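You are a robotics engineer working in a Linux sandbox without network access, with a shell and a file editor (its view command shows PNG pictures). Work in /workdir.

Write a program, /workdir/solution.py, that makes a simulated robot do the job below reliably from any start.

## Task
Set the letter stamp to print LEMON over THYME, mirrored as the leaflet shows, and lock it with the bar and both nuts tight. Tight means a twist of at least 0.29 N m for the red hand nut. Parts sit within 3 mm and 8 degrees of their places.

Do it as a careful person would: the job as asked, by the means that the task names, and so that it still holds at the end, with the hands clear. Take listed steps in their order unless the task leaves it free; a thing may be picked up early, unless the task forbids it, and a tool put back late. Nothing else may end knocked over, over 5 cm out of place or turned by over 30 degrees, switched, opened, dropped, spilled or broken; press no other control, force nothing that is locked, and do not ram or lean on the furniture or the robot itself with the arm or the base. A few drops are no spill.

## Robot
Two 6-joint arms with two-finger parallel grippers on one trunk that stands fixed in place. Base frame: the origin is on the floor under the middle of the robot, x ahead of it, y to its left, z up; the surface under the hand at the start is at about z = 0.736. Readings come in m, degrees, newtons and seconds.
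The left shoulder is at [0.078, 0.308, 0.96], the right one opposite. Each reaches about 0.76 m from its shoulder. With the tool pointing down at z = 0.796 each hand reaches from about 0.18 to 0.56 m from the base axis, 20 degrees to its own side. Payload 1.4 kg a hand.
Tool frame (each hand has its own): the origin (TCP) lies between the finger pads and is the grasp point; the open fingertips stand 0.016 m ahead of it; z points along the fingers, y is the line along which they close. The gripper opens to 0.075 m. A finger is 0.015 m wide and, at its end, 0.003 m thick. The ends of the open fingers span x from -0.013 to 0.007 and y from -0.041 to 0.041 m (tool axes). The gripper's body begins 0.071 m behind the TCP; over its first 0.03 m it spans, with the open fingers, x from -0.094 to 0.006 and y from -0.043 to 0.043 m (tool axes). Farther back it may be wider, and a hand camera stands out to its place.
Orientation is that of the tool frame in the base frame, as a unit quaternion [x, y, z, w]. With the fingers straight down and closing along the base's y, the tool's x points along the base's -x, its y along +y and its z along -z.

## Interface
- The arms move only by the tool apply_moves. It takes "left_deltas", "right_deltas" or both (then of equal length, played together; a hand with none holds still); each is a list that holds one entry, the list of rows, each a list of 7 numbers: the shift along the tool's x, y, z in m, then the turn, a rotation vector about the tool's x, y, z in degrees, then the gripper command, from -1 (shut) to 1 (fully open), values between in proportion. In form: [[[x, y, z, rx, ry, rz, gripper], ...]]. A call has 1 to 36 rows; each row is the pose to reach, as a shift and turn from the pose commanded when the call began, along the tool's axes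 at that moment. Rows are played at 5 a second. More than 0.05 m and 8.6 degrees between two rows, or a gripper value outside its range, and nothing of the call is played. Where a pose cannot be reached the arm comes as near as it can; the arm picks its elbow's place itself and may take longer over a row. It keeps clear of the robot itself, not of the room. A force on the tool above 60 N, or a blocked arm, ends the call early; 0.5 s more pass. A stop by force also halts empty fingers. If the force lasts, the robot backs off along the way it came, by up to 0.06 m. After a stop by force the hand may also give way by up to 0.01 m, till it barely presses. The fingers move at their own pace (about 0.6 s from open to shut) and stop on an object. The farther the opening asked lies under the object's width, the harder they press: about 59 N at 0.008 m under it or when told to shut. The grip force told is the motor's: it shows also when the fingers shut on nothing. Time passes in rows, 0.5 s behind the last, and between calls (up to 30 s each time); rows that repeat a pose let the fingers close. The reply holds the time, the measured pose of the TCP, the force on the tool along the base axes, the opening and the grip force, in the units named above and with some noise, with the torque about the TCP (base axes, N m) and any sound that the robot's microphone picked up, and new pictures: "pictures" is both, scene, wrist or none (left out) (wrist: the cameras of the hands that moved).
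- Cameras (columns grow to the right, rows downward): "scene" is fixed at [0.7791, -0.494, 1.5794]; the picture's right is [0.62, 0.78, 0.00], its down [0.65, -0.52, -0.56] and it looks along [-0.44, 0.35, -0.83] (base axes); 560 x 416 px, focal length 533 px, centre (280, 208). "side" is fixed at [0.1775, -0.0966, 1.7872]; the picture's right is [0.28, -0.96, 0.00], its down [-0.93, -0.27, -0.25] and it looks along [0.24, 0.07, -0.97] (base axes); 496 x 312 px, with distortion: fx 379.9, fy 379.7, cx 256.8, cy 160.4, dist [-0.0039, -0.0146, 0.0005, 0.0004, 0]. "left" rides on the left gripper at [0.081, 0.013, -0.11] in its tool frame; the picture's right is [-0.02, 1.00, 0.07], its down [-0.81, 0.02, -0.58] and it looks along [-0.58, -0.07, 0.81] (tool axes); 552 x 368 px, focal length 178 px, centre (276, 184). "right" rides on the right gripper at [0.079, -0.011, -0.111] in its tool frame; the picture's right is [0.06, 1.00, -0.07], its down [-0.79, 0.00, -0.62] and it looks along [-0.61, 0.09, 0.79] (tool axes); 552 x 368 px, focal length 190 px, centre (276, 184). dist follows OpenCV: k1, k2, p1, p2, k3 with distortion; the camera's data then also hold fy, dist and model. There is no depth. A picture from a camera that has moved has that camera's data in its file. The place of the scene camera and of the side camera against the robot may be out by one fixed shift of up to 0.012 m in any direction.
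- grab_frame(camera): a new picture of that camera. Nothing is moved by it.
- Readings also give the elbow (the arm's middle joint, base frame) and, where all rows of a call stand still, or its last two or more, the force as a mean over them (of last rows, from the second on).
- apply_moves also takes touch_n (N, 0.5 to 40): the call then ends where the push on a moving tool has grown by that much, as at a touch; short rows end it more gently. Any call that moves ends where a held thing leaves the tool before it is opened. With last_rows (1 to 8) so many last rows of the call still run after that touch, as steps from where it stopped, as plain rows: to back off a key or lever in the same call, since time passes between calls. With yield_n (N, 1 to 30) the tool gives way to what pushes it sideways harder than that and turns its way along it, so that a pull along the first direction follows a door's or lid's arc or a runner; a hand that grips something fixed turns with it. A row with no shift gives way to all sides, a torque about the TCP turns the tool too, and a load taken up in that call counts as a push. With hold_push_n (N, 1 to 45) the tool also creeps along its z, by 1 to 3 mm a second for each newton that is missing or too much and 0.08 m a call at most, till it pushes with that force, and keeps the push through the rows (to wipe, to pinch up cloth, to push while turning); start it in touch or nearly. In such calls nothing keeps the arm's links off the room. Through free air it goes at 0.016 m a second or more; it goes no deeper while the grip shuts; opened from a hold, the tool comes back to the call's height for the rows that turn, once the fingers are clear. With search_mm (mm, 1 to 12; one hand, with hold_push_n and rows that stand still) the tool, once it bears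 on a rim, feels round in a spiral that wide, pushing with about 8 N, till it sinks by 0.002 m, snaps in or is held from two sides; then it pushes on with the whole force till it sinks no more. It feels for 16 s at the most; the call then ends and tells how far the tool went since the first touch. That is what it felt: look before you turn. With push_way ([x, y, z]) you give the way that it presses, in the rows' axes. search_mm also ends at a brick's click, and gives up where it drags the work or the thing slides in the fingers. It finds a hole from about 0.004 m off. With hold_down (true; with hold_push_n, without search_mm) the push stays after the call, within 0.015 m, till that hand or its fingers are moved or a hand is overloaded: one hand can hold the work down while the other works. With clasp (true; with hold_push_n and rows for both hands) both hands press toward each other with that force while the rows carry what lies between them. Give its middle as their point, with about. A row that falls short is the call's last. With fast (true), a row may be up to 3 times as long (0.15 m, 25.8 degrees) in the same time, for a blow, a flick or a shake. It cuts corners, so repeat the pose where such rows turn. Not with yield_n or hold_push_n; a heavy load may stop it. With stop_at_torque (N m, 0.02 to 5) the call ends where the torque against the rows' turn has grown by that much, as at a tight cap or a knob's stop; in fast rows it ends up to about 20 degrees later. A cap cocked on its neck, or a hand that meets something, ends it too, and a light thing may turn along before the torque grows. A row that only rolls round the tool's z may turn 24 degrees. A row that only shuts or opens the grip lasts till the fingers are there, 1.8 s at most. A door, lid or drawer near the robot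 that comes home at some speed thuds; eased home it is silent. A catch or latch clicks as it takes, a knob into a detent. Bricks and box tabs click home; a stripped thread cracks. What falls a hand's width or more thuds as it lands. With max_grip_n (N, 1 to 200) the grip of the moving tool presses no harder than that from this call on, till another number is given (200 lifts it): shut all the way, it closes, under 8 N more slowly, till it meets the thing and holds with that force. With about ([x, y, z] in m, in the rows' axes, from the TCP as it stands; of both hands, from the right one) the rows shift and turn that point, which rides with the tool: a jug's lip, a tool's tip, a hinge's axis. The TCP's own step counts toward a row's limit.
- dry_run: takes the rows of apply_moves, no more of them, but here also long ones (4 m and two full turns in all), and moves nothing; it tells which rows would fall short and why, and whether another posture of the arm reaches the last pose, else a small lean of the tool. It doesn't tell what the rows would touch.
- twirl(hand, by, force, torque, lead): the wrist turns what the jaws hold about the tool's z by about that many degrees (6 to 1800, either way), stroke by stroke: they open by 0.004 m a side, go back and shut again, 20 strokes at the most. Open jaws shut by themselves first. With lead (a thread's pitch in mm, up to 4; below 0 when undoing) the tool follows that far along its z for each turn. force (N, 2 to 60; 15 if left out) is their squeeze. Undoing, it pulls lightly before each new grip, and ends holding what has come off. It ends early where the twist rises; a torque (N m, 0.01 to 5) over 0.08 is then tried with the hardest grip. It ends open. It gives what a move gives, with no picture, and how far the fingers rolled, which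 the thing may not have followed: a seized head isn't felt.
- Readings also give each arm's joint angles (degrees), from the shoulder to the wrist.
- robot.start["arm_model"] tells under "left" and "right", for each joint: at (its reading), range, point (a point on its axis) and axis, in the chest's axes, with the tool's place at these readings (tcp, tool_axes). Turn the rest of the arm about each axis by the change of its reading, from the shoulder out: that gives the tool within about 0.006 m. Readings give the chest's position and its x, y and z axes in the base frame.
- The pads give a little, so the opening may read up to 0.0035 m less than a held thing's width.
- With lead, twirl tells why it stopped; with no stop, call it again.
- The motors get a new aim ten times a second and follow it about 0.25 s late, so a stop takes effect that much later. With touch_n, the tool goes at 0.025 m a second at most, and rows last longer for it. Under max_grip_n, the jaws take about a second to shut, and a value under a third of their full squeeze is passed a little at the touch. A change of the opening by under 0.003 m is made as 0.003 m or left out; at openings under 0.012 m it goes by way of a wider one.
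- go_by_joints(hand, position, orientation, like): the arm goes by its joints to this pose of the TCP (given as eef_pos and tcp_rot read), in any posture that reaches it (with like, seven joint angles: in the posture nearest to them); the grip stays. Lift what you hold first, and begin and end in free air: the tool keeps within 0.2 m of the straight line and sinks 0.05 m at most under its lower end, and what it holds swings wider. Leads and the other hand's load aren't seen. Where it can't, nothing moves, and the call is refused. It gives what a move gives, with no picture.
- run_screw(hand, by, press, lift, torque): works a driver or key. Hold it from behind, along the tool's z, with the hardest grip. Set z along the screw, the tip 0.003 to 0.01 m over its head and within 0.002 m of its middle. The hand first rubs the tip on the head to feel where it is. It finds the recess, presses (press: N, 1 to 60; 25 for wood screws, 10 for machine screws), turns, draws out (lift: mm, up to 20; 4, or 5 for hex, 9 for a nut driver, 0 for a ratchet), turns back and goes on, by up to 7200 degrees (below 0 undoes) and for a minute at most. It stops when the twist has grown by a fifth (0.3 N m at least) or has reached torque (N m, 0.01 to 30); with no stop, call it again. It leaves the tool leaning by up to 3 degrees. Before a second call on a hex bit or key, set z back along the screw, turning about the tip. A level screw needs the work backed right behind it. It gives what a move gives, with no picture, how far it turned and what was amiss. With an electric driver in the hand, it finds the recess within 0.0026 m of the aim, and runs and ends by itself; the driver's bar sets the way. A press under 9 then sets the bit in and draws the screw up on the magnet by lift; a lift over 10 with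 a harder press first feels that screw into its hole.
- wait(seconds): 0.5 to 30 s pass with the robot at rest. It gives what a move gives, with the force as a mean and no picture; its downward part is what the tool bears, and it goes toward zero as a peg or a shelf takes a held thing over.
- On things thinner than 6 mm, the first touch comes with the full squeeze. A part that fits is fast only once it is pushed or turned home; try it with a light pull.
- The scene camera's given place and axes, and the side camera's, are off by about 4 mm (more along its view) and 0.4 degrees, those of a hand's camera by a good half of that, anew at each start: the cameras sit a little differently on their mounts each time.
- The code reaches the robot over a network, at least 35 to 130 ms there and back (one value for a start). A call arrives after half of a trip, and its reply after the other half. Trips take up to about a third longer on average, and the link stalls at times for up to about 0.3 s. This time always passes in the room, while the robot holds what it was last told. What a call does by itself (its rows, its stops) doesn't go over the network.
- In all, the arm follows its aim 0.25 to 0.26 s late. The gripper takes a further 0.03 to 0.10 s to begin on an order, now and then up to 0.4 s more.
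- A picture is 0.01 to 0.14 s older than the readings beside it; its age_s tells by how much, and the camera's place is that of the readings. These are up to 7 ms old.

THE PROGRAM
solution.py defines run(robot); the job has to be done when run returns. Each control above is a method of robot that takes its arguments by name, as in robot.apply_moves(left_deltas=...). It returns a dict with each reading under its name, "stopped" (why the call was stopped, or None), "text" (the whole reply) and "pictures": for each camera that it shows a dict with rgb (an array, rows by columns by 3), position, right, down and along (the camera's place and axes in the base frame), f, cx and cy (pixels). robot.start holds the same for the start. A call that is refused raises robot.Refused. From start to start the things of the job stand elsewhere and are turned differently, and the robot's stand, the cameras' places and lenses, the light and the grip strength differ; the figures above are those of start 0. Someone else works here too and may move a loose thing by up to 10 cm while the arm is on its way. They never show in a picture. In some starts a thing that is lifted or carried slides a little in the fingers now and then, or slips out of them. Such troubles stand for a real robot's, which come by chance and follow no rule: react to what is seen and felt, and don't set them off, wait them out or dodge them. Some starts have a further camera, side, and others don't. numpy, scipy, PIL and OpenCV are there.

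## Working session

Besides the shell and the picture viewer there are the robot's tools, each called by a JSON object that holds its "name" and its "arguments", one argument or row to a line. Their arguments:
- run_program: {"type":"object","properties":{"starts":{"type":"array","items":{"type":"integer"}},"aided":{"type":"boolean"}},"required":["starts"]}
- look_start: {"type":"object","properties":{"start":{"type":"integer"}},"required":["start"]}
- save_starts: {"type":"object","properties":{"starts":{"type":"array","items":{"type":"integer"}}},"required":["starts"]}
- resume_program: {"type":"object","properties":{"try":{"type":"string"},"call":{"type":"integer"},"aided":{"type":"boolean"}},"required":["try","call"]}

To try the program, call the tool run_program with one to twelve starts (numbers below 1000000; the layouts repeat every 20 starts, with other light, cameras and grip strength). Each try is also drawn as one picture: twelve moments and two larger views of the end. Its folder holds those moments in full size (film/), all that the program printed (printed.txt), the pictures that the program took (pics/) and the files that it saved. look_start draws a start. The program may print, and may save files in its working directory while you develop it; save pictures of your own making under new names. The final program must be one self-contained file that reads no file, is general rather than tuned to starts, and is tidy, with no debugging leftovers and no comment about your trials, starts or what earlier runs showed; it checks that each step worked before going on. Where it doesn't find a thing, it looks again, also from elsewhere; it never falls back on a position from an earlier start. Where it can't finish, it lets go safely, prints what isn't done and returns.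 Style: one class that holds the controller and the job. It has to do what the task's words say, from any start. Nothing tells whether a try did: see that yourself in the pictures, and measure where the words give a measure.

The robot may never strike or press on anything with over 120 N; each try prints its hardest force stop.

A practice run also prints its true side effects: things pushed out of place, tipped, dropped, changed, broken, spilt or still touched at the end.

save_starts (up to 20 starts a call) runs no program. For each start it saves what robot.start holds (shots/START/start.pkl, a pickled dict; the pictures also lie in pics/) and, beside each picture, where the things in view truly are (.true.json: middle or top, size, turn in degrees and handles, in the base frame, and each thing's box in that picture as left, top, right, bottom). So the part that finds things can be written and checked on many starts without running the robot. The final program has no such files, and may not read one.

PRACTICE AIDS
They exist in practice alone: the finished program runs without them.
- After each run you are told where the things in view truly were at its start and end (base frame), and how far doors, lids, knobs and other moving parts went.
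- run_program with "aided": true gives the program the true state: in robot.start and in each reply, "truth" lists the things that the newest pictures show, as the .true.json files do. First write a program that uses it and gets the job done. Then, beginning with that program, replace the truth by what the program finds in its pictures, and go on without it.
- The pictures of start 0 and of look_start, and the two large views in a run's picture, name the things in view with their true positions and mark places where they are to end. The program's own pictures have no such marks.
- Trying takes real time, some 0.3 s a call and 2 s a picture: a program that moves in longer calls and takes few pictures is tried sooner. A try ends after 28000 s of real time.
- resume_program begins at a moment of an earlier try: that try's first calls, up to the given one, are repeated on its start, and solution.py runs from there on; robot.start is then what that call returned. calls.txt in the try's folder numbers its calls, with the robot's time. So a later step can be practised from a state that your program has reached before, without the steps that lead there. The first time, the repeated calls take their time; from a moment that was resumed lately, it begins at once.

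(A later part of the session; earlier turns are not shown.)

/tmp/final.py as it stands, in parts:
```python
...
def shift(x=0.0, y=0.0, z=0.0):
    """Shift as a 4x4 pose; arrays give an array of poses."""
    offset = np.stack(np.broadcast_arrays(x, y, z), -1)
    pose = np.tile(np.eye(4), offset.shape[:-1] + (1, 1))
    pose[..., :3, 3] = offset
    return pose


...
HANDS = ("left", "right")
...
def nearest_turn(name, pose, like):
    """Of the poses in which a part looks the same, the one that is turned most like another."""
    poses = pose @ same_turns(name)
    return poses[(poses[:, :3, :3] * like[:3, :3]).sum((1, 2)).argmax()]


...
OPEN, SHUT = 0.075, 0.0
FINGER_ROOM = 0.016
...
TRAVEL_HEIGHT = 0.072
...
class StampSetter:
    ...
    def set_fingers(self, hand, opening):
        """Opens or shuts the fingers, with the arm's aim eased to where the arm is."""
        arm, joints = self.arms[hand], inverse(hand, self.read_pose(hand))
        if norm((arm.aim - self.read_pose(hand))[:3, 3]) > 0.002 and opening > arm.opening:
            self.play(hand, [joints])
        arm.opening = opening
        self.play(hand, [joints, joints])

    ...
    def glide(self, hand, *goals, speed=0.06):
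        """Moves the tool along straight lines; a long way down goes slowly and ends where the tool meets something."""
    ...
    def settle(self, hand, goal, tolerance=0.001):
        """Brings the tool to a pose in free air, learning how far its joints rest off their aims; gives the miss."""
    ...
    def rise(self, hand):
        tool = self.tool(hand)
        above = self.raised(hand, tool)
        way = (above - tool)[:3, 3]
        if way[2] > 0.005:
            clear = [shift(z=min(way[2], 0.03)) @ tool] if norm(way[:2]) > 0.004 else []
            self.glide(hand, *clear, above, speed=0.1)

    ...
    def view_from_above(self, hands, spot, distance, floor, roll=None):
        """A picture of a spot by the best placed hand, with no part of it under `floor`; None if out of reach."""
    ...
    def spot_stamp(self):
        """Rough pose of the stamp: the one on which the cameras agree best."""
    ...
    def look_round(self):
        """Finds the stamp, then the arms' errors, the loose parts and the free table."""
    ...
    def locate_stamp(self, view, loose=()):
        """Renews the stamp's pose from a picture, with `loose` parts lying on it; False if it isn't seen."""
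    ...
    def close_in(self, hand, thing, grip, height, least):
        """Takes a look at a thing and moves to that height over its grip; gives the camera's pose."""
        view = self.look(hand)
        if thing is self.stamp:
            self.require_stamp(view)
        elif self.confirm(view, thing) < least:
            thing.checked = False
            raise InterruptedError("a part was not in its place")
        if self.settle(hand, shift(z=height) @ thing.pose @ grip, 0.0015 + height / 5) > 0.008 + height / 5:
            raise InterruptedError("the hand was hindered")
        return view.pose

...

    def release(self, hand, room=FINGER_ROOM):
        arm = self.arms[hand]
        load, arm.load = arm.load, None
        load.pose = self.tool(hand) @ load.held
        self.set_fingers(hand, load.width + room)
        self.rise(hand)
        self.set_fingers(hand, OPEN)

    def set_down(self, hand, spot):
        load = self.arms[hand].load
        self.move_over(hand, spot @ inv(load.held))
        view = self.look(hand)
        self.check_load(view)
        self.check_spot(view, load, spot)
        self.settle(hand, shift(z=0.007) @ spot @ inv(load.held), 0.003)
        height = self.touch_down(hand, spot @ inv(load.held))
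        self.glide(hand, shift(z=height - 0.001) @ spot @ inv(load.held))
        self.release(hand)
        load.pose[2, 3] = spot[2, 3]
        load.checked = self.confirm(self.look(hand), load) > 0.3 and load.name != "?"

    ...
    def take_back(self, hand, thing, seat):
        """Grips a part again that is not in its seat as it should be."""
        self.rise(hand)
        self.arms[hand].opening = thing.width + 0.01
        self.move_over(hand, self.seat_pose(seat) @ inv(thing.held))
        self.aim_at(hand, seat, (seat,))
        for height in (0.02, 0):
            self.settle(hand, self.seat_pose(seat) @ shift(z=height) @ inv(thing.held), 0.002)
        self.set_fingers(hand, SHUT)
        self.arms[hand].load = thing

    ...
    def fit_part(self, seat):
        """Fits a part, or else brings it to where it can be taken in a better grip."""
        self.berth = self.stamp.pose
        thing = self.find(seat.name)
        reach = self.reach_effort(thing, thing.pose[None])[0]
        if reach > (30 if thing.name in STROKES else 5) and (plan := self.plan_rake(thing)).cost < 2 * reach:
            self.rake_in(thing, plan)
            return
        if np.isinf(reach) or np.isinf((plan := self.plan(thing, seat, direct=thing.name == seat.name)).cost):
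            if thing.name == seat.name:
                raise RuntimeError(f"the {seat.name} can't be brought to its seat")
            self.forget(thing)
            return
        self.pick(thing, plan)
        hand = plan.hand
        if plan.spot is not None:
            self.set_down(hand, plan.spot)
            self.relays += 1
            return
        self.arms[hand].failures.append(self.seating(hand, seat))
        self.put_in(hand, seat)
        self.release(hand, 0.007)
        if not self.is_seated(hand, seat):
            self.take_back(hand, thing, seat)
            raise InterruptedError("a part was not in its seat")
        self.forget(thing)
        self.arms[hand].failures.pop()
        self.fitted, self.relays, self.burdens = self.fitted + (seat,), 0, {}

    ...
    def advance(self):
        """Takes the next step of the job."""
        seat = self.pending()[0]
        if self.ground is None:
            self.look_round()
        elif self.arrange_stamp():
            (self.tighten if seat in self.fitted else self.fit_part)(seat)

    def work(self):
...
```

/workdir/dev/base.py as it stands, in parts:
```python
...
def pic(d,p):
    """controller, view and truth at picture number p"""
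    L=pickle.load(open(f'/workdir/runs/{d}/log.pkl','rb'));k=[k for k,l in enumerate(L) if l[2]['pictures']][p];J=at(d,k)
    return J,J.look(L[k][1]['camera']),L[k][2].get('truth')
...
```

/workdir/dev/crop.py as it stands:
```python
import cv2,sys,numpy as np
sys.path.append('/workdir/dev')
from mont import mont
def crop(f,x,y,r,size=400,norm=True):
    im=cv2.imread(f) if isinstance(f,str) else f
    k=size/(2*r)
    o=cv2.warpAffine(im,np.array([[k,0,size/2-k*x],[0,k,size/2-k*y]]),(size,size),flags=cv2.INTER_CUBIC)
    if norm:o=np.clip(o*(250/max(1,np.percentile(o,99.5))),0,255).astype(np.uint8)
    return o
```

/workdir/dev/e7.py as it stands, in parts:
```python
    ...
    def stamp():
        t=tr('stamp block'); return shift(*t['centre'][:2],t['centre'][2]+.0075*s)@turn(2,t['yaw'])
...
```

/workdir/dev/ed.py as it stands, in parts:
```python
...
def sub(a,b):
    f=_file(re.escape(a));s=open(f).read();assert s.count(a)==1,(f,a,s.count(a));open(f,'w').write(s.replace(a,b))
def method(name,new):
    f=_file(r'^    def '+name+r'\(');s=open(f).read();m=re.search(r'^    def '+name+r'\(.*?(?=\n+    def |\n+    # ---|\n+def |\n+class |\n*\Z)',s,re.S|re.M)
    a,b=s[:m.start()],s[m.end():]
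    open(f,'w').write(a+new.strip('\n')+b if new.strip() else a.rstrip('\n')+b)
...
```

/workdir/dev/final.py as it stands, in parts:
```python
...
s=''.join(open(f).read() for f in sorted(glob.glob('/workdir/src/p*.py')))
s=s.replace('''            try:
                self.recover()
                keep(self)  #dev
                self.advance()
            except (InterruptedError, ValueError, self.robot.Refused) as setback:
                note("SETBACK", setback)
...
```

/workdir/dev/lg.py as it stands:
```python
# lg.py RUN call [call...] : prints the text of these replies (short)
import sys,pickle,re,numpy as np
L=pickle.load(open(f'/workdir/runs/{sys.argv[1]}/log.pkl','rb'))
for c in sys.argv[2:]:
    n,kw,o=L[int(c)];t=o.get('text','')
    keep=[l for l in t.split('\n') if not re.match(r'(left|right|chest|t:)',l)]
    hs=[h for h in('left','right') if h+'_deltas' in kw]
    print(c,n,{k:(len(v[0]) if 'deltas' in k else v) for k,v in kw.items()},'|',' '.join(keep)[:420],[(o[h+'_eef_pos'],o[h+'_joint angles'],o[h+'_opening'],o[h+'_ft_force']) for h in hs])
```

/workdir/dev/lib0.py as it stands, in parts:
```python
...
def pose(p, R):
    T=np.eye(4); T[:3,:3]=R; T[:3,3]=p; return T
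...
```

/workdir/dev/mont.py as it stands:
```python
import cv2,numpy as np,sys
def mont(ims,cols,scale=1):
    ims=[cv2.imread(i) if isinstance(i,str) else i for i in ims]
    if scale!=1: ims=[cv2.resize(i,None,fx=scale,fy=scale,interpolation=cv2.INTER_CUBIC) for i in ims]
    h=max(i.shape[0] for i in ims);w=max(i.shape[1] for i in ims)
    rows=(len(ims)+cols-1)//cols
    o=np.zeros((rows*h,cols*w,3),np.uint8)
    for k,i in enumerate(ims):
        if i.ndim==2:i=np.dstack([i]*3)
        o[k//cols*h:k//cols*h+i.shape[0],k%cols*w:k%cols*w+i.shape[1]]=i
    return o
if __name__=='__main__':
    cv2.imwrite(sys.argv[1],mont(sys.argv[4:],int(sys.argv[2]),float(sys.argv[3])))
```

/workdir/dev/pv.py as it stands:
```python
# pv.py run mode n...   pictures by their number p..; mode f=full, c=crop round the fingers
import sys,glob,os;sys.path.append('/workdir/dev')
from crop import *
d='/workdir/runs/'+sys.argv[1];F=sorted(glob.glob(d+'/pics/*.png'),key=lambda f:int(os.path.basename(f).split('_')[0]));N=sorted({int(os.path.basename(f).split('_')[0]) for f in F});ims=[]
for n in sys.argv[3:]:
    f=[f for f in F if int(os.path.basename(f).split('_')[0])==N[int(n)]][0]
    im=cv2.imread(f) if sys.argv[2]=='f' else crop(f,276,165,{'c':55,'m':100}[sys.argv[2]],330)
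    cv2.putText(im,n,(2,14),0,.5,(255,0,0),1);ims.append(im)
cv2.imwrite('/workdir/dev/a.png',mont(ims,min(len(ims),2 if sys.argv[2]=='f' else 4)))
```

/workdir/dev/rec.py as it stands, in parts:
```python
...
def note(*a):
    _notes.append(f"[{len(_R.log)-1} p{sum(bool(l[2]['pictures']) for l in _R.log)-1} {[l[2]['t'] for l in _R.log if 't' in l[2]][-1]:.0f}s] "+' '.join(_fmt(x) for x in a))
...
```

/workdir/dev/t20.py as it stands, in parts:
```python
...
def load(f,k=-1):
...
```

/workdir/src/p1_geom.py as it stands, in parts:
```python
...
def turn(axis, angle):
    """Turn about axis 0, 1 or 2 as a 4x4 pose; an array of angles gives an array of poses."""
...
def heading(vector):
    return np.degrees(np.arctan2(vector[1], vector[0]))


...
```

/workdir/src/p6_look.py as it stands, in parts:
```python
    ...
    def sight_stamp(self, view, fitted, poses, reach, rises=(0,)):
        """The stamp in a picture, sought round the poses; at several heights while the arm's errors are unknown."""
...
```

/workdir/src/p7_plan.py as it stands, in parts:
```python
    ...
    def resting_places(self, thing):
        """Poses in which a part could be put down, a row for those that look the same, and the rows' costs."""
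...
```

View /workdir/dev/a.png

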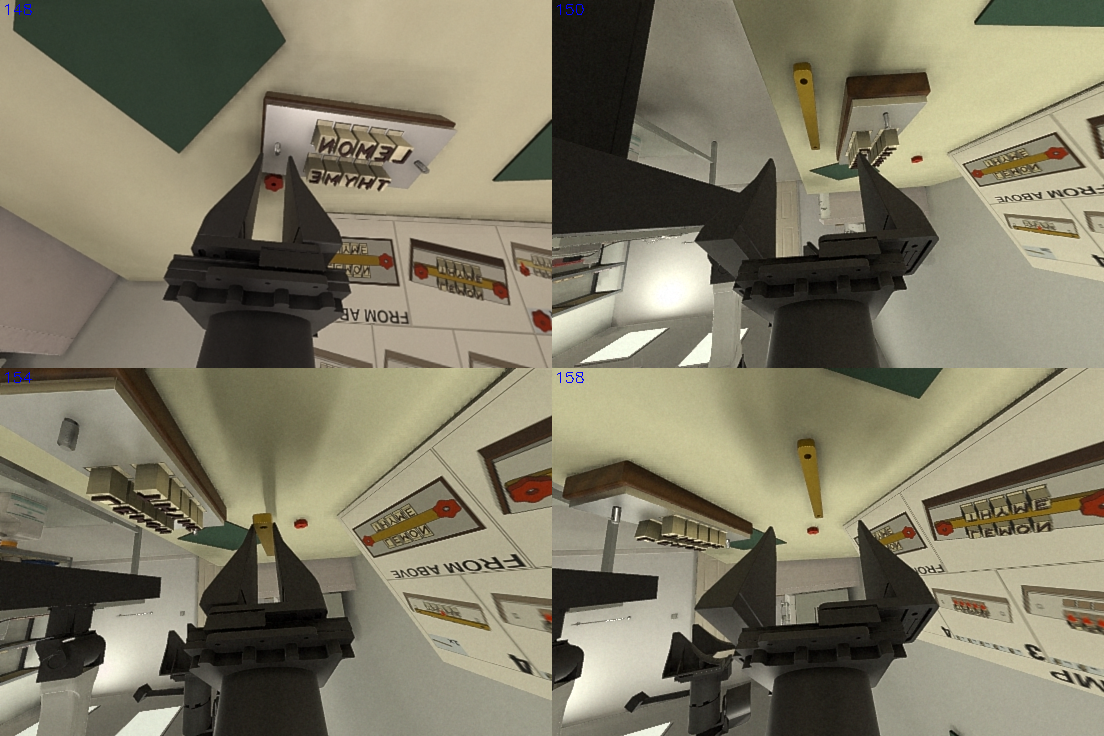

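```bash
cd /workdir && cat dev/base.py; python dev/lg.py 049_start367 564 566 568 569 572 573 574 577 578 579 581 582 583 584 585 586 587 588 589 591 593 595 596 597 598 604 606 608 609| cut -c1-200
```

```text
import os;os.environ['OMP_NUM_THREADS']='1';os.environ['OPENBLAS_NUM_THREADS']='1'
import glob,pickle,sys,time
_s=''.join(open(_f).read() for _f in sorted(glob.glob('/workdir/src/p*.py')));open('/tmp/all.py','w').write(_s);exec(compile(_s,'/tmp/all.py','exec'))
sys.path.append('/workdir/dev')
from mont import mont
from crop import crop
cv2.setNumThreads(1)
np.set_printoptions(precision=2,suppress=True,linewidth=200)
def meas(o,h):
    T=shift(*o[h+'_eef_pos']);T[:3,:3]=Rotation.from_quat(o[h+'_tcp_rot']).as_matrix();return T
def show(l,size=None,m=None):
    im=(255*(l/(m or np.percentile(l,99.5))).clip(0,1)**(1/2.2)).astype(np.uint8)[...,::-1]
    if size: k=size/max(im.shape);im=cv2.resize(im,None,fx=k,fy=k,interpolation=cv2.INTER_CUBIC)
    return np.ascontiguousarray(im)
def tname(t):
    n=t['name'];return 'stamp' if 'stamp block' in n else 'nut' if 'nut' in n else 'bar' if 'bar' in n else n[7].upper() if 'block' in n else 'mat'
def label(im,s): cv2.putText(im,s,(2,12),0,.42,(255,0,0),1);return im
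class End(BaseException): pass
class Replay:
    class Refused(Exception): pass
    def __init__(s,d,stop=None):
        s.d=d if '/' in d else '/workdir/runs/'+d;s.log=pickle.load(open(s.d+'/log.pkl','rb'))[:stop];s.k=0;s.np=-1;s.N=sorted({int(os.path.basename(f).split('_')[0]) for f in glob.glob(s.d+'/pics/*.png')});s.start=s.next('start',{})
    def next(s,n,kw):
        if s.k>=len(s.log): raise End('log ended')
        m,k,o=s.log[s.k]
        if m!=n or set(k)!=set(kw) or k.get('camera')!=kw.get('camera'): raise End(f'diverged at {s.k}: {m} {list(k)} vs {n} {list(kw)}')
        s.k+=1;o=dict(o)
        if o['pictures']:
            s.np+=1;o['pictures']={c:dict(p,rgb=cv2.imread(f'{s.d}/pics/{s.N[s.np]:03d}_{c}.png')[...,::-1]) for c,p in o['pictures'].items()}
        return o
    def __getattr__(s,n): return lambda **kw:s.next(n,kw)
QUIET=False
def note(*a):
    if not QUIET: print(*[np.round(x,2).tolist() if isinstance(x,(float,np.ndarray,np.floating)) else x for x in a])
def versus(*a): return ''
def keep(*a): pass
def snap(*a): pass
def restore(*a): return False
def seated(*a): return ''
def states(d):
    F=open(f'/workdir/runs/{d}/states.pkl','rb');S=[]
    try:
        while 1:S.append(pickle.load(F))
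    except EOFError: return S
def at(d,call):
    """controller with the last state kept before that call, whose next robot call is number `call`"""
    J=StampSetter.__new__(StampSetter);vars(J).update([s for c,s in states(d) if c<call][-1]);R=J.robot=Replay(d)
    R.k=call;R.np=sum(bool(l[2]['pictures']) for l in R.log[:call])-1;J.reply=[l[2] for l in R.log[:call] if l[0]!='grab_frame'][-1];return J
def pic(d,p):
    """controller, view and truth at picture number p"""
    L=pickle.load(open(f'/workdir/runs/{d}/log.pkl','rb'));k=[k for k,l in enumerate(L) if l[2]['pictures']][p];J=at(d,k)
    return J,J.look(L[k][1]['camera']),L[k][2].get('truth')
def truepose(t): return shift(*t['centre'][:2],t['foot_top_z'][0])@turn(2,t['yaw'])
def pair(m,s='',size=300):
    a,b,u=m.debug;k=np.percentile(a,99.5);ims=[]
    for x in (a,b*(0.3+0.7*u[...,None])):
        im=np.zeros((size,size,3),np.uint8);y=show(x,size,k)[:size,:size];im[:y.shape[0],:y.shape[1]]=y;ims.append(im)
    return label(np.hstack(ims),s)
564 apply_moves {'left_deltas': 6, 'fast': True} |  [([0.3259, 0.0528, 0.821], [33.1, 19.4, 0.0, 124.1, 15.5, 57.1, -49.8], 0.0154, [0.8, -0.6, -5.7])]
566 apply_moves {'left_deltas': 8, 'fast': True} |  [([0.5126, -0.0304, 0.8184], [29.9, 62.2, 0.0, 50.0, 48.0, 57.1, -52.7], 0.0154, [-13.2, 6.5, -2.2])]
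568 apply_moves {'left_deltas': 3, 'fast': True} |  [([0.5092, -0.0275, 0.8199], [29.9, 62.0, 0.0, 49.6, 49.6, 57.4, -52.7], 0.0154, [-1.3, 1.1, -5.8])]
569 apply_moves {'left_deltas': 14, 'fast': True} |  [([0.3506, 0.1567, 0.8153], [36.0, 27.8, 0.0, 110.6, 50.7, 123.3, 98.2], 0.0154, [5.3, -4.8, -4.4])]
572 apply_moves {'right_deltas': 3, 'fast': True} |  [([0.2816, -0.3396, 0.9463], [-9.6, -1.5, 0.0, 113.5, 66.6, 88.4, -8.3], 0.075, [4.4, 0.2, 0.8])]
573 apply_moves {'left_deltas': 3, 'fast': True} |  [([0.35, 0.1566, 0.8228], [35.9, 26.7, 0.0, 110.2, 52.1, 122.9, 98.2], 0.0154, [1.0, -0.9, -5.4])]
574 apply_moves {'left_deltas': 14, 'fast': True} |  [([0.3327, 0.0444, 0.8194], [34.1, 21.4, 0.0, 121.3, 16.2, 58.6, -48.4], 0.0154, [-0.5, 0.0, 2.2])]
577 apply_moves {'right_deltas': 3, 'fast': True} |  [([0.2816, -0.3396, 0.9463], [-9.6, -1.5, 0.0, 113.5, 66.6, 88.4, -8.3], 0.075, [5.3, 0.9, 1.3])]
578 apply_moves {'left_deltas': 3, 'fast': True} |  [([0.3295, 0.0474, 0.8243], [34.1, 20.5, 0.0, 120.9, 18.6, 58.8, -48.5], 0.0154, [0.4, -0.3, -6.3])]
579 apply_moves {'left_deltas': 8, 'fast': True} |  [([0.5355, 0.0169, 0.8189], [24.9, 55.4, 0.0, 63.5, 36.1, 60.2, -43.5], 0.0154, [-13.2, 3.7, -1.9])]
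581 apply_moves {'left_deltas': 16, 'fast': False, 'touch_n': 30} |  [([0.533, 0.025, 0.7514], [24.3, 60.9, 0.0, 68.9, 25.9, 60.2, -44.2], 0.0154, [-7.2, 1.0, 1.5])]
582 apply_moves {'left_deltas': 3, 'fast': True} |  [([0.5331, 0.0237, 0.7528], [24.4, 60.8, 0.0, 69.0, 25.7, 60.1, -43.9], 0.0154, [5.5, -2.1, -3.6])]
583 apply_moves {'left_deltas': 3, 'fast': True} |  [([0.5332, 0.0241, 0.7524], [24.3, 60.8, 0.0, 69.1, 25.6, 60.1, -44.1], 0.0154, [2.2, -2.3, -4.2])]
584 apply_moves {'left_deltas': 5, 'fast': True} |  [([0.5375, 0.0196, 0.7466], [24.3, 61.9, 0.0, 68.9, 23.3, 59.3, -43.7], 0.0154, [-2.3, 1.8, 4.4])]
585 apply_moves {'left_deltas': 3, 'fast': True} |  [([0.5379, 0.0201, 0.7483], [24.3, 61.6, 0.0, 69.0, 23.4, 59.3, -44.0], 0.0154, [5.5, -2.7, -2.5])]
586 apply_moves {'left_deltas': 2, 'fast': True} |  [([0.5383, 0.0203, 0.7481], [24.2, 61.7, 0.0, 69.0, 23.3, 59.3, -44.0], 0.0324, [-5.0, 1.1, 0.0])]
587 apply_moves {'left_deltas': 6, 'fast': True} |  [([0.5384, 0.021, 0.8184], [24.2, 54.7, 0.0, 65.5, 33.9, 59.3, -44.0], 0.0324, [-0.1, -0.4, -3.9])]
588 apply_moves {'left_deltas': 1, 'fast': True} |  [([0.5387, 0.0214, 0.8184], [24.1, 54.7, 0.0, 65.4, 34.0, 59.3, -44.0], 0.0324, [-0.2, -0.2, -1.6])]
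589 apply_moves {'left_deltas': 2, 'fast': True} |  [([0.5395, 0.0212, 0.8187], [24.1, 54.8, 0.0, 65.3, 33.9, 59.3, -44.0], 0.075, [-6.3, 1.2, -1.8])]
591 apply_moves {'left_deltas': 6, 'fast': True} |  [([0.5558, -0.0419, 0.8233], [29.2, 67.3, 0.0, 40.7, 42.5, 60.9, -38.8], 0.075, [-12.8, 7.9, 0.5])]
593 apply_moves {'left_deltas': 14, 'fast': False, 'touch_n': 30} |  [([0.5539, -0.0415, 0.7721], [29.3, 71.4, 0.0, 44.0, 36.1, 61.3, -38.3], 0.0324, [2.7, -0.9, 1.7])]
595 apply_moves {'left_deltas': 4, 'fast': True} |  [([0.5533, -0.041, 0.7554], [29.3, 72.3, 0.0, 46.0, 33.2, 61.4, -38.8], 0.0324, [-3.3, 3.1, 2.6])]
596 apply_moves {'left_deltas': 3, 'fast': True} |  [([0.5551, -0.0405, 0.7566], [29.3, 72.9, 0.0, 44.6, 34.0, 61.5, -38.3], 0.0324, [-12.4, 6.8, 2.8])]
597 apply_moves {'left_deltas': 5, 'fast': True} |  [([0.5553, -0.0416, 0.7449], [29.4, 74.3, 0.0, 44.5, 32.7, 61.5, -38.8], 0.0324, [-4.1, 3.7, 2.5])]
598 apply_moves {'left_deltas': 3, 'fast': True} |  [([0.5543, -0.044, 0.7498], [29.6, 74.0, 0.0, 43.9, 33.6, 61.7, -38.6], 0.0324, [6.3, -2.7, -4.1])]
604 apply_moves {'left_deltas': 9, 'fast': True} |  [([0.5458, -0.0422, 0.8167], [29.9, 68.0, 0.0, 40.0, 44.9, 62.0, -37.7], 0.0154, [7.8, -3.1, -4.7])]
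606 apply_moves {'left_deltas': 10, 'fast': True} |  [([0.3133, -0.1615, 0.8141], [56.4, 46.1, 0.0, 82.7, 20.8, 67.7, -27.6], 0.0154, [6.8, -8.6, -3.3])]
608 apply_moves {'left_deltas': 15, 'fast': False, 'touch_n': 30} |  [([0.3179, -0.1659, 0.7553], [56.4, 53.2, 0.0, 84.8, 10.2, 68.4, -27.0], 0.0154, [-0.7, 0.1, 2.3])]
609 apply_moves {'left_deltas': 5, 'fast': True} |  [([0.3198, -0.1725, 0.7506], [56.4, 54.2, 0.0, 85.0, 7.2, 67.5, -27.2], 0.0154, [-3.4, 4.1, 12.7])]
```

```bash
cd /workdir && cat > dev/t1.py <<'E'
exec(open('/workdir/dev/base.py').read())
QUIET=True
for p in (149,150,153,154,155,156,157,158,159,162,163,164,165,167):
    J,v,_=pic('049_start367',p)
    b=J.stamp.pose.copy()
    f=J.sight_stamp(v,J.fitted,b@turn(2,np.arange(-60,61,5)),0.2)
    print(p,b[:2,3]*1000,heading(b[:,0]).round(),[(round(s.quality,2),s.pose[:2,3]*1000,heading(s.pose[:,0]).round()) for s in f])
E
python dev/t1.py; python dev/pv.py 049_start367 f 153 156 162 163
```

```text
149 [ 528.2  -134.32] 75.0 []
150 [410.38 -52.29] 90.0 [(np.float64(0.51), array([403.69, -47.43]), np.float64(90.0))]
153 [410.38 -52.29] 90.0 [(np.float64(0.54), array([405.07, -48.24]), np.float64(90.0))]
154 [410.38 -52.29] 90.0 [(np.float64(0.62), array([410.2, -52.3]), np.float64(90.0))]
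155 [410.38 -52.29] 90.0 []
156 [410.38 -52.29] 90.0 [(np.float64(0.05), array([399.91, -84.24]), np.float64(118.0))]
157 [410.38 -52.29] 90.0 [(np.float64(0.25), array([391.38, -97.91]), np.float64(111.0))]
158 [410.38 -52.29] 90.0 [(np.float64(0.26), array([394.36, -95.55]), np.float64(111.0))]
159 [410.38 -52.29] 90.0 [(np.float64(0.25), array([ 387.89, -103.84]), np.float64(110.0))]
162 [410.38 -52.29] 90.0 [(np.float64(0.25), array([ 391.91, -110.32]), np.float64(109.0))]
163 [410.38 -52.29] 90.0 []
164 [410.38 -52.29] 90.0 [(np.float64(0.03), array([ 224.32, -228.98]), np.float64(48.0))]
165 [410.38 -52.29] 90.0 [(np.float64(0.38), array([ 380.2 , -117.48]), np.float64(115.0))]
167 [410.38 -52.29] 90.0 [(np.float64(0.0), array([ 389.38, -121.29]), np.float64(115.0))]
```

View /workdir/dev/a.png

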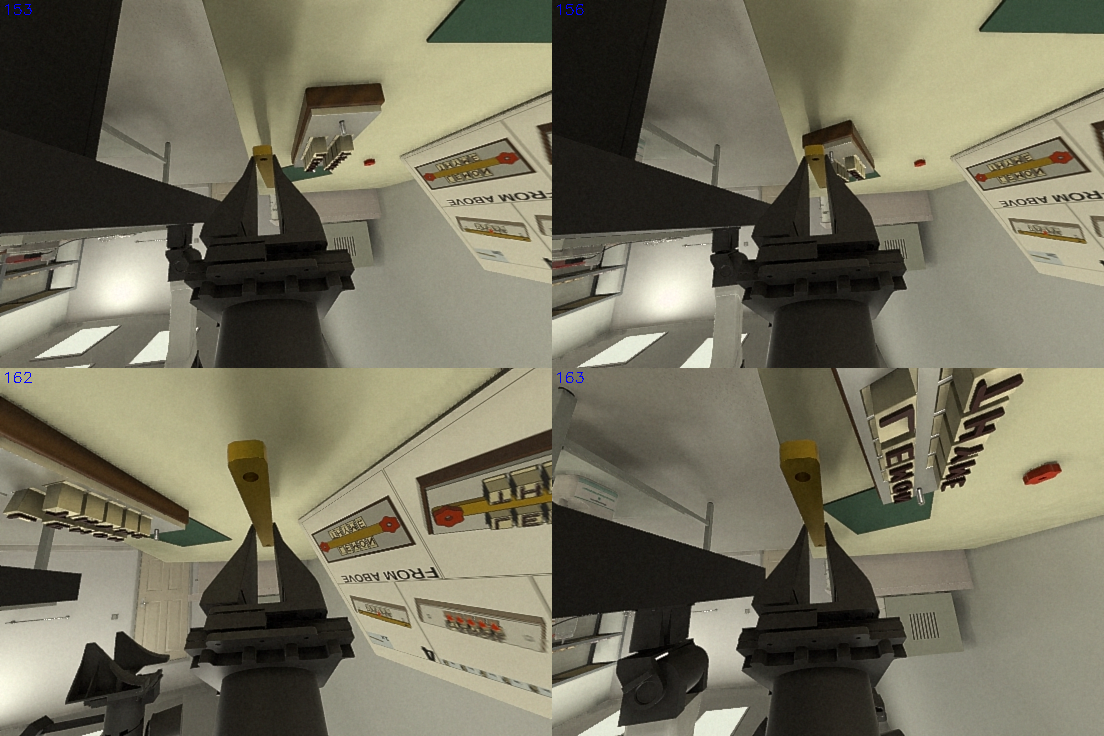

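```bash
cd /workdir && cat > dev/t2.py <<'E'
import sys,pickle,glob,re,numpy as np
rows=[]
for d in sorted(sum([glob.glob(f'/workdir/runs/{p}*') for p in sys.argv[1:]],[])):
    try:L=pickle.load(open(d+'/log.pkl','rb'))
    except Exception: continue
    for line in open(d+'/notes.txt'):
        w=line.split()
        if len(w)>3 and w[3]=='settle':
            c=int(w[0][1:]);kw=L[c][1];h='left' if 'left_deltas' in kw else 'right'
            rows.append((L[c][2][h+'_ft_force'][2],d[-12:],c,' '.join(w[4:7])))
print(len(rows))
for r in sorted(rows)[::-1][:25]:print(r)
E
python dev/t2.py 045 046 047 048 049; cat dev/ed.py; grep -n "search_stamp" src/*.py
```

```text
7284
(32.9, '046_start214', 1103, '[6.7 10.9 -0.69]')
(32.3, '046_start214', 1105, '[6.5 11.2 -1]')
(32.2, '045_start100', 513, '[0.79 10.2 -0.39]')
(31.7, '045_start100', 512, '[0.49 10.2 -0.51]')
(31.4, '049_start367', 622, '[1.2 1.5 -7.1]')
(31.2, '046_start214', 1104, '[6.6 10.9 -0.91]')
(31.2, '045_start100', 514, '[0.19 10.3 -0.6]')
(30.3, '049_start367', 623, '[1 1.6 -7]')
(29.8, '049_start367', 621, '[1 1.7 -7.2]')
(26.7, '049_start368', 324, '[4.2 1.2 -13.9]')
(14.6, '049_start368', 325, '[6.1 0.87 -5.7]')
(13.3, '049_start368', 380, '[-15.1 -6.9 -29.8]')
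(13.0, '049_start368', 379, '[-14 -6.4 -29.8]')
(12.9, '049_start368', 381, '[-15.2 -6.7 -29.7]')
(12.7, '049_start368', 326, '[5.2 1.1 -5.7]')
(11.4, '046_start214', 312, '[9.4 2 0.75]')
(11.3, '049_start368', 387, '[-5.8 -2.7 -13.2]')
(11.2, '046_start214', 311, '[9.5 2.2 0.68]')
(10.4, '046_start214', 313, '[9.4 2 0.67]')
(10.0, '049_start365', 600, '[0.05 -0.01 -0.61]')
(9.8, '049_start368', 388, '[-7 -2.8 -13.7]')
(9.2, '049_start368', 386, '[-4.9 -2.6 -13.8]')
(9.2, '048_start347', 670, '[-2.6 -0.7 -6.5]')
(7.8, '047_start325', 656, '[-1.2 -0.42 -0.25]')
(7.7, '048_start347', 669, '[-2.8 -0.95 -6.8]')
import re,glob
def _file(pat):
    F=[f for f in sorted(glob.glob('/workdir/src/p*.py')) if re.search(pat,open(f).read(),re.M)];assert len(F)==1,(pat,F);return F[0]
def sub(a,b):
    f=_file(re.escape(a));s=open(f).read();assert s.count(a)==1,(f,a,s.count(a));open(f,'w').write(s.replace(a,b))
def method(name,new):
    f=_file(r'^    def '+name+r'\(');s=open(f).read();m=re.search(r'^    def '+name+r'\(.*?(?=\n+    def |\n+    # ---|\n+def |\n+class |\n*\Z)',s,re.S|re.M)
    a,b=s[:m.start()],s[m.end():]
    open(f,'w').write(a+new.strip('\n')+b if new.strip() else a.rstrip('\n')+b)
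def function(name,new):
    f=_file(r'^def '+name+r'\(');s=open(f).read();m=re.search(r'^def '+name+r'\(.*?(?=\n+[^\s]|\n*\Z)',s,re.S|re.M)
    a,b=s[:m.start()],s[m.end():]
    open(f,'w').write(a+new.strip('\n')+b if new.strip() else a.rstrip('\n')+b)
src/p6_look.py:225:    def search_stamp(self, hand):
src/p8_do.py:127:            self.search_stamp(hand)
```

```bash
cd /workdir && cat > /tmp/e.py <<'E'
exec(open('/workdir/dev/ed.py').read())
sub('''        if self.settle(hand, shift(z=height) @ thing.pose @ grip, 0.0015 + height / 5) > 0.008 + height / 5:
            raise''','''        miss = self.settle(hand, shift(z=height) @ thing.pose @ grip, 0.0015 + height / 5)
        if miss > 0.008 + height / 5 or self.reply[hand + "_ft_force"][2] > 20:
            raise''')
method('release','''
    def release(self, hand, room=FINGER_ROOM):
        """Lets go and lifts the fingers straight off; what the freed hand has sprung aside is made up for."""
        arm, tool = self.arms[hand], self.tool(hand)
        load, arm.load = arm.load, None
        load.pose = tool @ load.held
        self.set_fingers(hand, load.width + room)
        x, y, z = (tool - self.tool(hand))[:3, 3]
        self.glide(hand, *shift(0.6 * x, 0.6 * y, np.array([0.003, 0.022]) - z) @ tool, speed=0.08)
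        note("  lifted", x * 1000, y * 1000, (tool - self.tool(hand))[:2, 3] * 1000)
        self.rise(hand)
        self.set_fingers(hand, OPEN)
''')
sub('self.release(hand, 0.007)','self.release(hand, 0.011)')
sub('self.arms[hand].opening = thing.width + 0.01\n','self.arms[hand].opening = thing.width + FINGER_ROOM\n')
sub('self.search_stamp(hand)','self.search_stamp([hand])')
method('search_stamp','''
    def search_stamp(self, hands):
        """Looks for the stamp from higher up and from several sides, also where the fixed cameras see it."""
        self.stamp.checked = True
        for arm in self.arms.values():
            arm.parked = False
        for roll, distance in product((0, 70, -70), (0.28, 0.2)):
            rough = self.spot_stamp() if roll and distance < 0.25 else None
            if rough is not None:
                self.stamp.pose = nearest_turn("stamp", rough, self.stamp.pose)
            view = self.view_from_above(hands, self.stamp.pose[:3, 3], distance, TRAVEL_HEIGHT, roll)
            if view and self.locate_stamp(view):
                return
        raise RuntimeError("the stamp is not in view")
''')
sub('''        load = self.arms[hand].load
        spots, costs = self.resting_places(load)
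''','''        load = self.arms[hand].load
        if not self.stamp.checked:
            self.search_stamp([hand])
        spots, costs = self.resting_places(load)
''')
sub('''            self.look_round()
        elif self.arrange''','''            self.look_round()
        elif not self.stamp.checked:
            self.search_stamp(HANDS)
        elif self.arrange''')
E
python /tmp/e.py; cat dev/final.py; cat src/p7_plan.py
```

```text
# final.py [out] : the program without the development lines
import glob,re,sys,ast
s=''.join(open(f).read() for f in sorted(glob.glob('/workdir/src/p*.py')))
s=s.replace('''            try:
                self.recover()
                keep(self)  #dev
                self.advance()
            except (InterruptedError, ValueError, self.robot.Refused) as setback:
                note("SETBACK", setback)
''','''            with suppress(InterruptedError, ValueError, self.robot.Refused):
                self.recover()
                self.advance()
''')
s=re.sub(r'^    def load_offset\(.*?\n\n','',s,flags=re.S|re.M)
s='\n'.join(l for l in s.split('\n') if not (l.lstrip().startswith('note(') or l.endswith('#dev')))
t=ast.parse(s)
open(sys.argv[1] if sys.argv[1:] else '/workdir/solution.py','w').write(s)
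import builtins
names=[n for n in ast.walk(t) if isinstance(n,ast.Name)];load={n.id for n in names if isinstance(n.ctx,ast.Load)};attrs={n.attr for n in ast.walk(t) if isinstance(n,ast.Attribute) and isinstance(n.ctx,ast.Load)}
defs={n.name for n in ast.walk(t) if isinstance(n,(ast.FunctionDef,ast.ClassDef))};store={n.id for n in names if not isinstance(n.ctx,ast.Load)}|{a.arg for a in ast.walk(t) if isinstance(a,ast.arg)}|{(a.asname or a.name) for a in ast.walk(t) if isinstance(a,ast.alias)}
print('lines',s.count('\n'),'undefined',load-defs-store-set(dir(builtins)),'unused',(defs|store)-load-attrs)
for f in ast.walk(t):
    if isinstance(f,ast.FunctionDef):
        N=[n for n in ast.walk(f) if isinstance(n,ast.Name)];u=({n.id for n in N if not isinstance(n.ctx,ast.Load)}|{a.arg for a in f.args.args})-{n.id for n in N if isinstance(n.ctx,ast.Load)}-{'_'}
        if u: print('  unused in',f.name,u)
print('attrs never read',({n.attr for n in ast.walk(t) if isinstance(n,ast.Attribute)}|{k.arg for c in ast.walk(t) if isinstance(c,ast.Call) and getattr(c.func,'id','') in('SimpleNamespace','altered') for k in c.keywords})-attrs)
print('long',sum(len(l)>120 for l in s.split('\n')))

    # ------------------------------------------------------------ planning

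    def room_at(self, points, without=None, trust=0.0):
        """Distance from points to the nearest thing; the stamp counts as high as its type."""
        room = np.full(points.shape[:-1], 1.0)
        for thing in self.things:
            if thing is not without and thing.trust > trust:
                size = self.size_of(thing.name) * ([1, 1, 1.8] if thing.name == "stamp" else 1)
                room = np.minimum(room, gap(points, thing.pose, size))
        return room

    def effort(self, hand, poses):
        """Cost of bringing the tool to each pose and of lifting it from there; infinite where it can't be done."""
        cost, steep = np.full(poses.shape[:-2], np.inf), poses[..., 2, 2] < -0.55
        poses = poses[steep]
        there, lifted = (strain(hand, self.joints_for(hand, shift(z=rise) @ poses)) for rise in (0, 0.03))
        cost[steep] = there + 0.3 * lifted + 2 * (1 + poses[:, 2, 2]) + np.where(self.in_bounds(hand, poses), 0, np.inf)
        for failed in self.arms[hand].failures:
            cost[steep] += 2 * np.exp(-(((poses - failed) / [0.7, 0.7, 0.7, 0.03])**2).sum((1, 2)))
        return cost

    def crowding(self, poses, opening, thing):
        """Cost of how near the open hand comes to other things and to the set type at each pose."""
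        rooms = []
        for batch in np.array_split(poses, 1 + len(poses) // 1000):
            points = carry_points(batch, gripper_points(opening))
            room, low = np.ones(points.shape[:2]), points[..., 2] < self.table + TRAVEL_HEIGHT + 0.01
            room[low] = self.room_at(points[low], thing)
            if self.fitted and thing is self.stamp:
                room = np.minimum(room, gap(points, thing.pose, self.size_of("stamp") * [0.45, 0.63, 1.8]))
            rooms.append(room.min(1))
        return shortfall(np.concatenate(rooms), 0.012, 0.004)**3

    def feeling_effort(self, hand, poses, thing, opening):
        """Cost of lowering the open fingers from each grasp of a thing until they press on the surface under it."""
        surface = lowest(thing.pose, self.corners_of(thing.name))
        deep = shift(z=surface - lowest(poses, finger_corners(1, 0)) - 0.005) @ poses
        return self.effort(hand, deep) + self.crowding(deep, opening, thing)

    def opening_for(self, thing, width):
        """The opening with which the fingers go down round a thing; they have to clear a block's foot."""
        return max(width, self.size_of("block")[1] * (thing.name in STROKES)) + FINGER_ROOM

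    def bracing_effort(self, hand, seat, stamps):
        """The poses in which a hand may brace the stamp for a nut, and their costs, for each pose of the stamp."""
        stamps = stamps @ turn(2, 180 * (seat.x < 0))
        poses, askew = stamps[:, None] @ braces(self.scale), 1 + stamps[:, 1, 0] * np.sign(ARM_BASE[hand][1])
        return poses, self.effort(hand, poses) + (5 * askew[:, None])**2

    def fitting_effort(self, hand, seat, stamps):
        """Cost of fitting a part with each grip, for each pose of the stamp."""
        grips, place = grips_of(kind_of(seat.name), self.scale), self.seat_pose(seat, stamps)
        usable = np.isfinite(grips.fitting)

        def effort(poses):
            return self.effort(hand, poses[:, None] @ grips.poses[usable])

        cost = np.tile(grips.fitting, (len(stamps), 1))
        if seat.name == "nut":
            cost[:, usable] += 2 * effort(upright(hand, place))
        elif seat.name == "bar":
            rubbing = self.effort(hand, self.on_far_end(stamps))[:, None]
            cost[:, usable] += effort(place) + effort(place @ turn(1, BAR_PITCH)) + rubbing
        else:
            dipping = [effort(place @ dipped(self.scale, side, 0, 0, 0)) for side in (-1, 1)]
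            cost[:, usable] += effort(place) + np.minimum(*dipping)
        return cost

    def tightening_effort(self, hand, seat, stamps):
        _, bracing = self.bracing_effort(other_than(hand), seat, stamps)
        return self.fitting_effort(hand, seat, stamps).min(1) + bracing.min(1)

    def stamp_path(self, berth):
        """The stamp's way to a berth: straight, or bowed so that it keeps off the mats and the table's edge."""
        shares = np.linspace(0, 1, 9)
        bows = shift(*spiral(0.012, 30).T[..., None] * np.sin(np.pi * shares))
        paths = bows @ between(self.stamp.pose, berth, shares)
        return paths[np.minimum(self.footing_of(paths), 0.016).sum(1).round(4).argmax()]

    def room_by_path(self, points, path):
        return np.min([gap(points, pose, self.size_of("stamp")) for pose in path], 0)

    def resting_places(self, thing):
        """Poses in which a part could be put down, a row for those that look the same, and the rows' costs."""
        spots = self.ground.places[::5, ::5][self.ground.footing[::5, ::5] > 0.02]
        spots = spots + np.outer(self.ground_at(self.ground.mats, spots), [0, 0, MAT * MM])
        attitudes = turn(2, np.arange(0, SYMMETRY.get(thing.name, 360), 15))
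        if thing.pose[2, 2] < 0.7:
            lying = shift(*-self.middle_of(thing)[:2], -lowest(thing.pose, self.corners_of(thing.name))) @ thing.pose
            attitudes = np.concatenate([attitudes, turn(2, np.arange(0, 360, 15)) @ lying])
        poses = shift(*spots.T)[:, None] @ attitudes
        length = self.size_of(thing.name)[0] / 2 - 0.01
        along = np.linspace(-length, length, 7) if thing.name == "bar" else [0]
        points = carry_points(poses, np.outer(along, [1, 0, 0]))
        room = np.minimum.reduce([self.room_at(points, thing), self.room_by_path(points, self.stamp_path(self.berth)),
                                  self.ground_at(self.ground.footing, points) + 0.012]).min(-1)
        cost = shortfall(room, 0.055, 0.02)**2 + shortfall(room, 0.03, 0.003)**2 + (spots[:, 1:2] / 0.45)**6
        cost[room < 0.021] = np.inf
        tiles = np.round(spots[:, :2] / 0.06) @ [1, 100]
        order = np.argsort(cost.min(1) + 0.1 * spots[:, 0])
        chosen = order[np.unique(tiles[order], return_index=True)[1]]
        usable = np.isfinite(cost[chosen])
        return poses[chosen][usable][:, None] @ same_turns(thing.name), cost[chosen][usable][:, None]

    def reach_effort(self, thing, poses):
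        """Cost of the easiest grip on a part in each of the poses."""
        grips, period = grips_of(kind_of(thing.name), self.scale), SYMMETRY.get(thing.name, 360)
        angles = np.arange(0, 360, 10 if thing.name == "nut" else period)[:, None]
        grasps = poses[:, None, None] @ turn(2, angles) @ grips.poses
        costs = [self.effort(hand, grasps) + grips.carrying + (wrap(angles, period) / 7)**2 for hand in HANDS]
        return np.min(costs, (0, 2, 3))

    def plan_rake(self, thing):
        """The hand that rakes a part nearer, the pose that lays its shut fingers over the far edge, and the way."""
        hand = min(HANDS, key=lambda hand: norm(self.middle_of(thing) - ARM_BASE[hand]))
        outward = turn(2, heading(self.middle_of(thing) - ARM_BASE[hand]))
        points = apply(inv(outward) @ thing.pose, shape_of(thing.name, self.scale).points)
        edge = outward @ shift(points[:, 0].max() + 0.005, np.median(points[:, 1]), points[:, 2].max())
        tilts, rolls = grid((45, 50, 55), range(-100, 101, 10))
        poses = edge @ turn(1, -tilts) @ turn(2, rolls) @ DOWN @ shift(z=-TIP)
        efforts = self.effort(hand, poses) + self.crowding(poses, SHUT, thing)
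        angles, lengths = grid(range(-20, 21, 10), (0.03, 0.045, 0.06, 0.075))
        ways = (outward @ turn(2, angles) @ shift(-lengths))[:, :3, 3]
        path = self.middle_of(thing) + ways[:, None] * np.linspace(0, 1.3, 9)[:, None]
        room = np.minimum(self.room_at(path, thing).min(1), self.ground_at(self.ground.footing, path[:, 6]) + 0.012)
        costs = self.reach_effort(thing, shift(*ways.T) @ thing.pose).clip(0, 20) + shortfall(room, 0.04, 0.005)**2
        costs += abs(angles) / 20 + 30 * (np.diff(self.ground_at(self.ground.mats, path)) == 1).cumsum(1).sum(1)
        note("rake", thing.name, hand, efforts.min(), tilts[efforts.argmin()], rolls[efforts.argmin()], costs.min(), ways[costs.argmin()])
        return SimpleNamespace(hand=hand, grip=inv(thing.pose) @ poses[efforts.argmin()], way=ways[costs.argmin()],
                               cost=efforts.min() + costs.min())

    def plan(self, thing, seat, direct=True):
        """The best hand and grip for a part, and where to put it down if it can't go to its seat in that grip.

        Putting down costs more each time, so that a part is not passed round for ever.
        """
        grips, turns = grips_of(kind_of(thing.name), self.scale), same_turns(thing.name)
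        holds = np.concatenate([grips.poses] * len(HANDS))
        opening, relay_cost = grips.widths.max() + FINGER_ROOM, RELAY_COST * max(self.relays, 1)

        def efforts(poses):
            cost = np.hstack([self.effort(hand, poses[:, None] @ grips.poses) + grips.carrying for hand in HANDS])
            which, ways = np.nonzero(np.isfinite(cost))
            cost[which, ways] += self.crowding(poses[which] @ holds[ways], opening, thing)
            return cost

        slacks = np.array([0, -10, 10, -20, 20] if thing.name != "bar" and thing.pose[2, 2] > 0.7 else [0])
        starts = (thing.pose @ turns[:, None] @ turn(2, slacks)).reshape(-1, 4, 4)
        takes = efforts(starts) + np.tile(slacks / 7, len(turns))[:, None]**2
        which, ways = np.nonzero(np.isfinite(takes))
        grasps = starts[which] @ holds[ways]
        feeling = [self.feeling_effort(hand, grasps, thing, self.opening_for(thing, grips.widths.max()))
                   for hand in HANDS]
        takes[which, ways] += np.minimum(np.choose(ways // len(grips.poses), feeling) / 6, 2)**2
        fits = np.concatenate([self.fitting_effort(hand, seat, self.berth[None])[0] for hand in HANDS])
        take = takes.min(0)
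        choices = [((take + fits).min() if direct else np.inf, (take + fits).argmin(), None)]
        if choices[0][0] > take.min() + fits.min() + relay_cost or not direct:
            spots, spot_costs = self.resting_places(thing)
            rests = efforts(spots.reshape(-1, 4, 4)).reshape(len(spots), len(turns), len(holds)) + spot_costs[..., None]
            onward = fits
            for _ in range(3):
                relays = relay_cost + rests + (rests + onward).min((1, 2), keepdims=True, initial=12 * relay_cost)
                onward = np.minimum(fits, relays.min((0, 1), initial=np.inf))
            total = (take + relays).reshape(-1, len(holds))
            choices += zip(total.min(1), total.argmin(1), spots.reshape(-1, 4, 4))
        cost, way, spot = min(choices, key=lambda choice: choice[0])
        hand, k = divmod(way, len(grips.poses))
        same, slack = divmod(takes[:, way].argmin(), len(slacks))
        thing.pose = thing.pose @ turns[same]
        note("plan", thing.name, HANDS[hand], "cost", cost, "take", take[way], "grip", k, "slack", slacks[slack], "tilt", np.degrees(np.arccos(-(thing.pose @ grips.poses[k])[2, 2].clip(-1, 1))), "direct" if spot is None else spot[:2, 3])
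        return SimpleNamespace(hand=HANDS[hand], grip=grips.poses[k], slack=slacks[slack], width=grips.widths[k],
                               spot=spot, cost=cost)

    def seat_effort(self, seat, stamps):
        """Cost of a seat's work for each hand and each pose of the stamp."""
        if seat.name == "nut":
            return np.array([self.tightening_effort(hand, seat, stamps) for hand in HANDS])
        return np.array([self.fitting_effort(hand, seat, stamps).min(1) for hand in HANDS])

    def workload(self, stamps):
        """Cost of the rest of the job for each pose of the stamp.

        A part on the far side has to be handed over. The stamp can be moved again after the type, the bar or a nut.
        """
        costs = {}
        for seat in self.pending():
            places = [thing.pose[:3, 3] for thing in self.things if thing.name == seat.name] or [self.stamp.pose[:3, 3]]
            far = [[np.mean(norm((places - ARM_BASE[hand])[:, :2], axis=1) > 0.55)] for hand in HANDS]
            costs[seat] = (self.seat_effort(seat, stamps) + 0.5 * RELAY_COST * np.array(far)).min(0)
        setting = [costs.pop(seat) for seat in TYPE_SEATS if seat in costs]
        locking = np.minimum(sum(costs.values()), next(iter(costs.values())) + 3 * RELAY_COST)
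        return sum(setting) + np.minimum(locking, 2 * RELAY_COST if setting else np.inf)

    def in_the_way(self, path):
        return [thing for thing in self.things if thing is not self.stamp and thing.trust and self.room_by_path(
            apply(thing.pose, box_points(*self.corners_of(thing.name)[[4, 1]], 0.03)), path).min() < 0.012]

    def burden_of(self, thing):
        """Cost of moving a thing out of the way; spare type is to stay where it is."""
        spare = thing.trust > 0.6 and thing.name in STROKES and thing.name not in "".join(ROWS)
        return self.burdens.get(thing.name, RELAY_COST * (50 if spare else 0.7))

    def rim_of(self, stamps):
        """Points round the stamp's foot in each pose."""
        length, width, _ = self.size_of("stamp")
        return carry_points(stamps, box_points((-length / 2, -width / 2, 0.002), (length / 2, width / 2, 0.002), 0.02))

    def footing_of(self, stamps):
        """How far within the bare table the stamp stands in each pose."""
        return self.ground_at(self.ground.footing * (1 - self.ground.mats), self.rim_of(stamps)).min(-1)

    def overhangs(self):
        return self.ground_at(self.ground.inside, self.rim_of(self.stamp.pose)).min() < 0

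    def choose_berth(self):
        """The best place for the stamp, and the hand and grip that take it there; with the bar on, it is slid."""
        sliding = BAR_SEAT in self.fitted
        grips = grips_of("type" if sliding else "stamp", self.scale)
        spots = self.ground.places[::4, ::4][(self.ground.footing * (1 - self.ground.mats))[::4, ::4] > 0.04]
        berths = (shift(*spots.T)[:, None] @ turn(2, np.arange(0, 360, 10))).reshape(-1, 4, 4)
        berths = berths[self.footing_of(berths) > 0.006]
        work = self.workload(shift(0.008) @ berths)
        work += shortfall(self.footing_of(berths), 0.03, 0.018 if sliding else 0.009)**2
        best = np.argsort(work)[:400]
        berths, work, choices = berths[best], work[best], []
        for _ in range(1 if self.fitted else 2):
            start = self.stamp.pose = self.stamp.pose @ turn(2, 0 if self.fitted else 180)
            staying = self.workload(start[None])[0] + RELAY_COST * (10 * self.overhangs() - 1)
            choices.append((staying, start, start, None, 0))
            paths = np.array([self.stamp_path(berth) for berth in berths])
            way = norm(np.diff(paths, axis=1) * [0.8, 0.8, 0.8, 8], axis=(2, 3)).sum(1)
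            way += [sum(map(self.burden_of, self.in_the_way(path))) for path in paths]
            way += (1 + sliding) * RELAY_COST * (self.footing_of(paths[:, 2:]) == 0).sum(1)
            for hand in HANDS:
                take = (self.effort(hand, start @ grips.poses) + grips.carrying
                        + self.crowding(start @ grips.poses, grips.widths[0] + FINGER_ROOM, self.stamp))
                cost = (work + way)[:, None] + take + self.effort(hand, paths[:, 4::4, None] @ grips.poses).max(1)
                which, k = np.unravel_index(cost.argmin(), cost.shape)
                choices.append((cost.min(), start, berths[which], hand, k))
        cost, self.stamp.pose, self.berth, hand, k = min(choices, key=lambda choice: choice[0])
        note("berth", cost, "work", self.workload(self.berth[None]), self.berth[:2, 3], heading(self.berth[:, 0]), "from", self.stamp.pose[:2, 3], heading(self.stamp.pose[:, 0]), hand, k, [t.name for t in self.in_the_way(self.stamp_path(self.berth))], self.footing_of(self.stamp_path(self.berth)).min() * 1000)
        if np.isinf(cost):
            raise RuntimeError("the stamp can't be brought within reach")
        return SimpleNamespace(hand=hand, grip=grips.poses[k], slack=0, width=grips.widths[k], spot=self.berth)
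```

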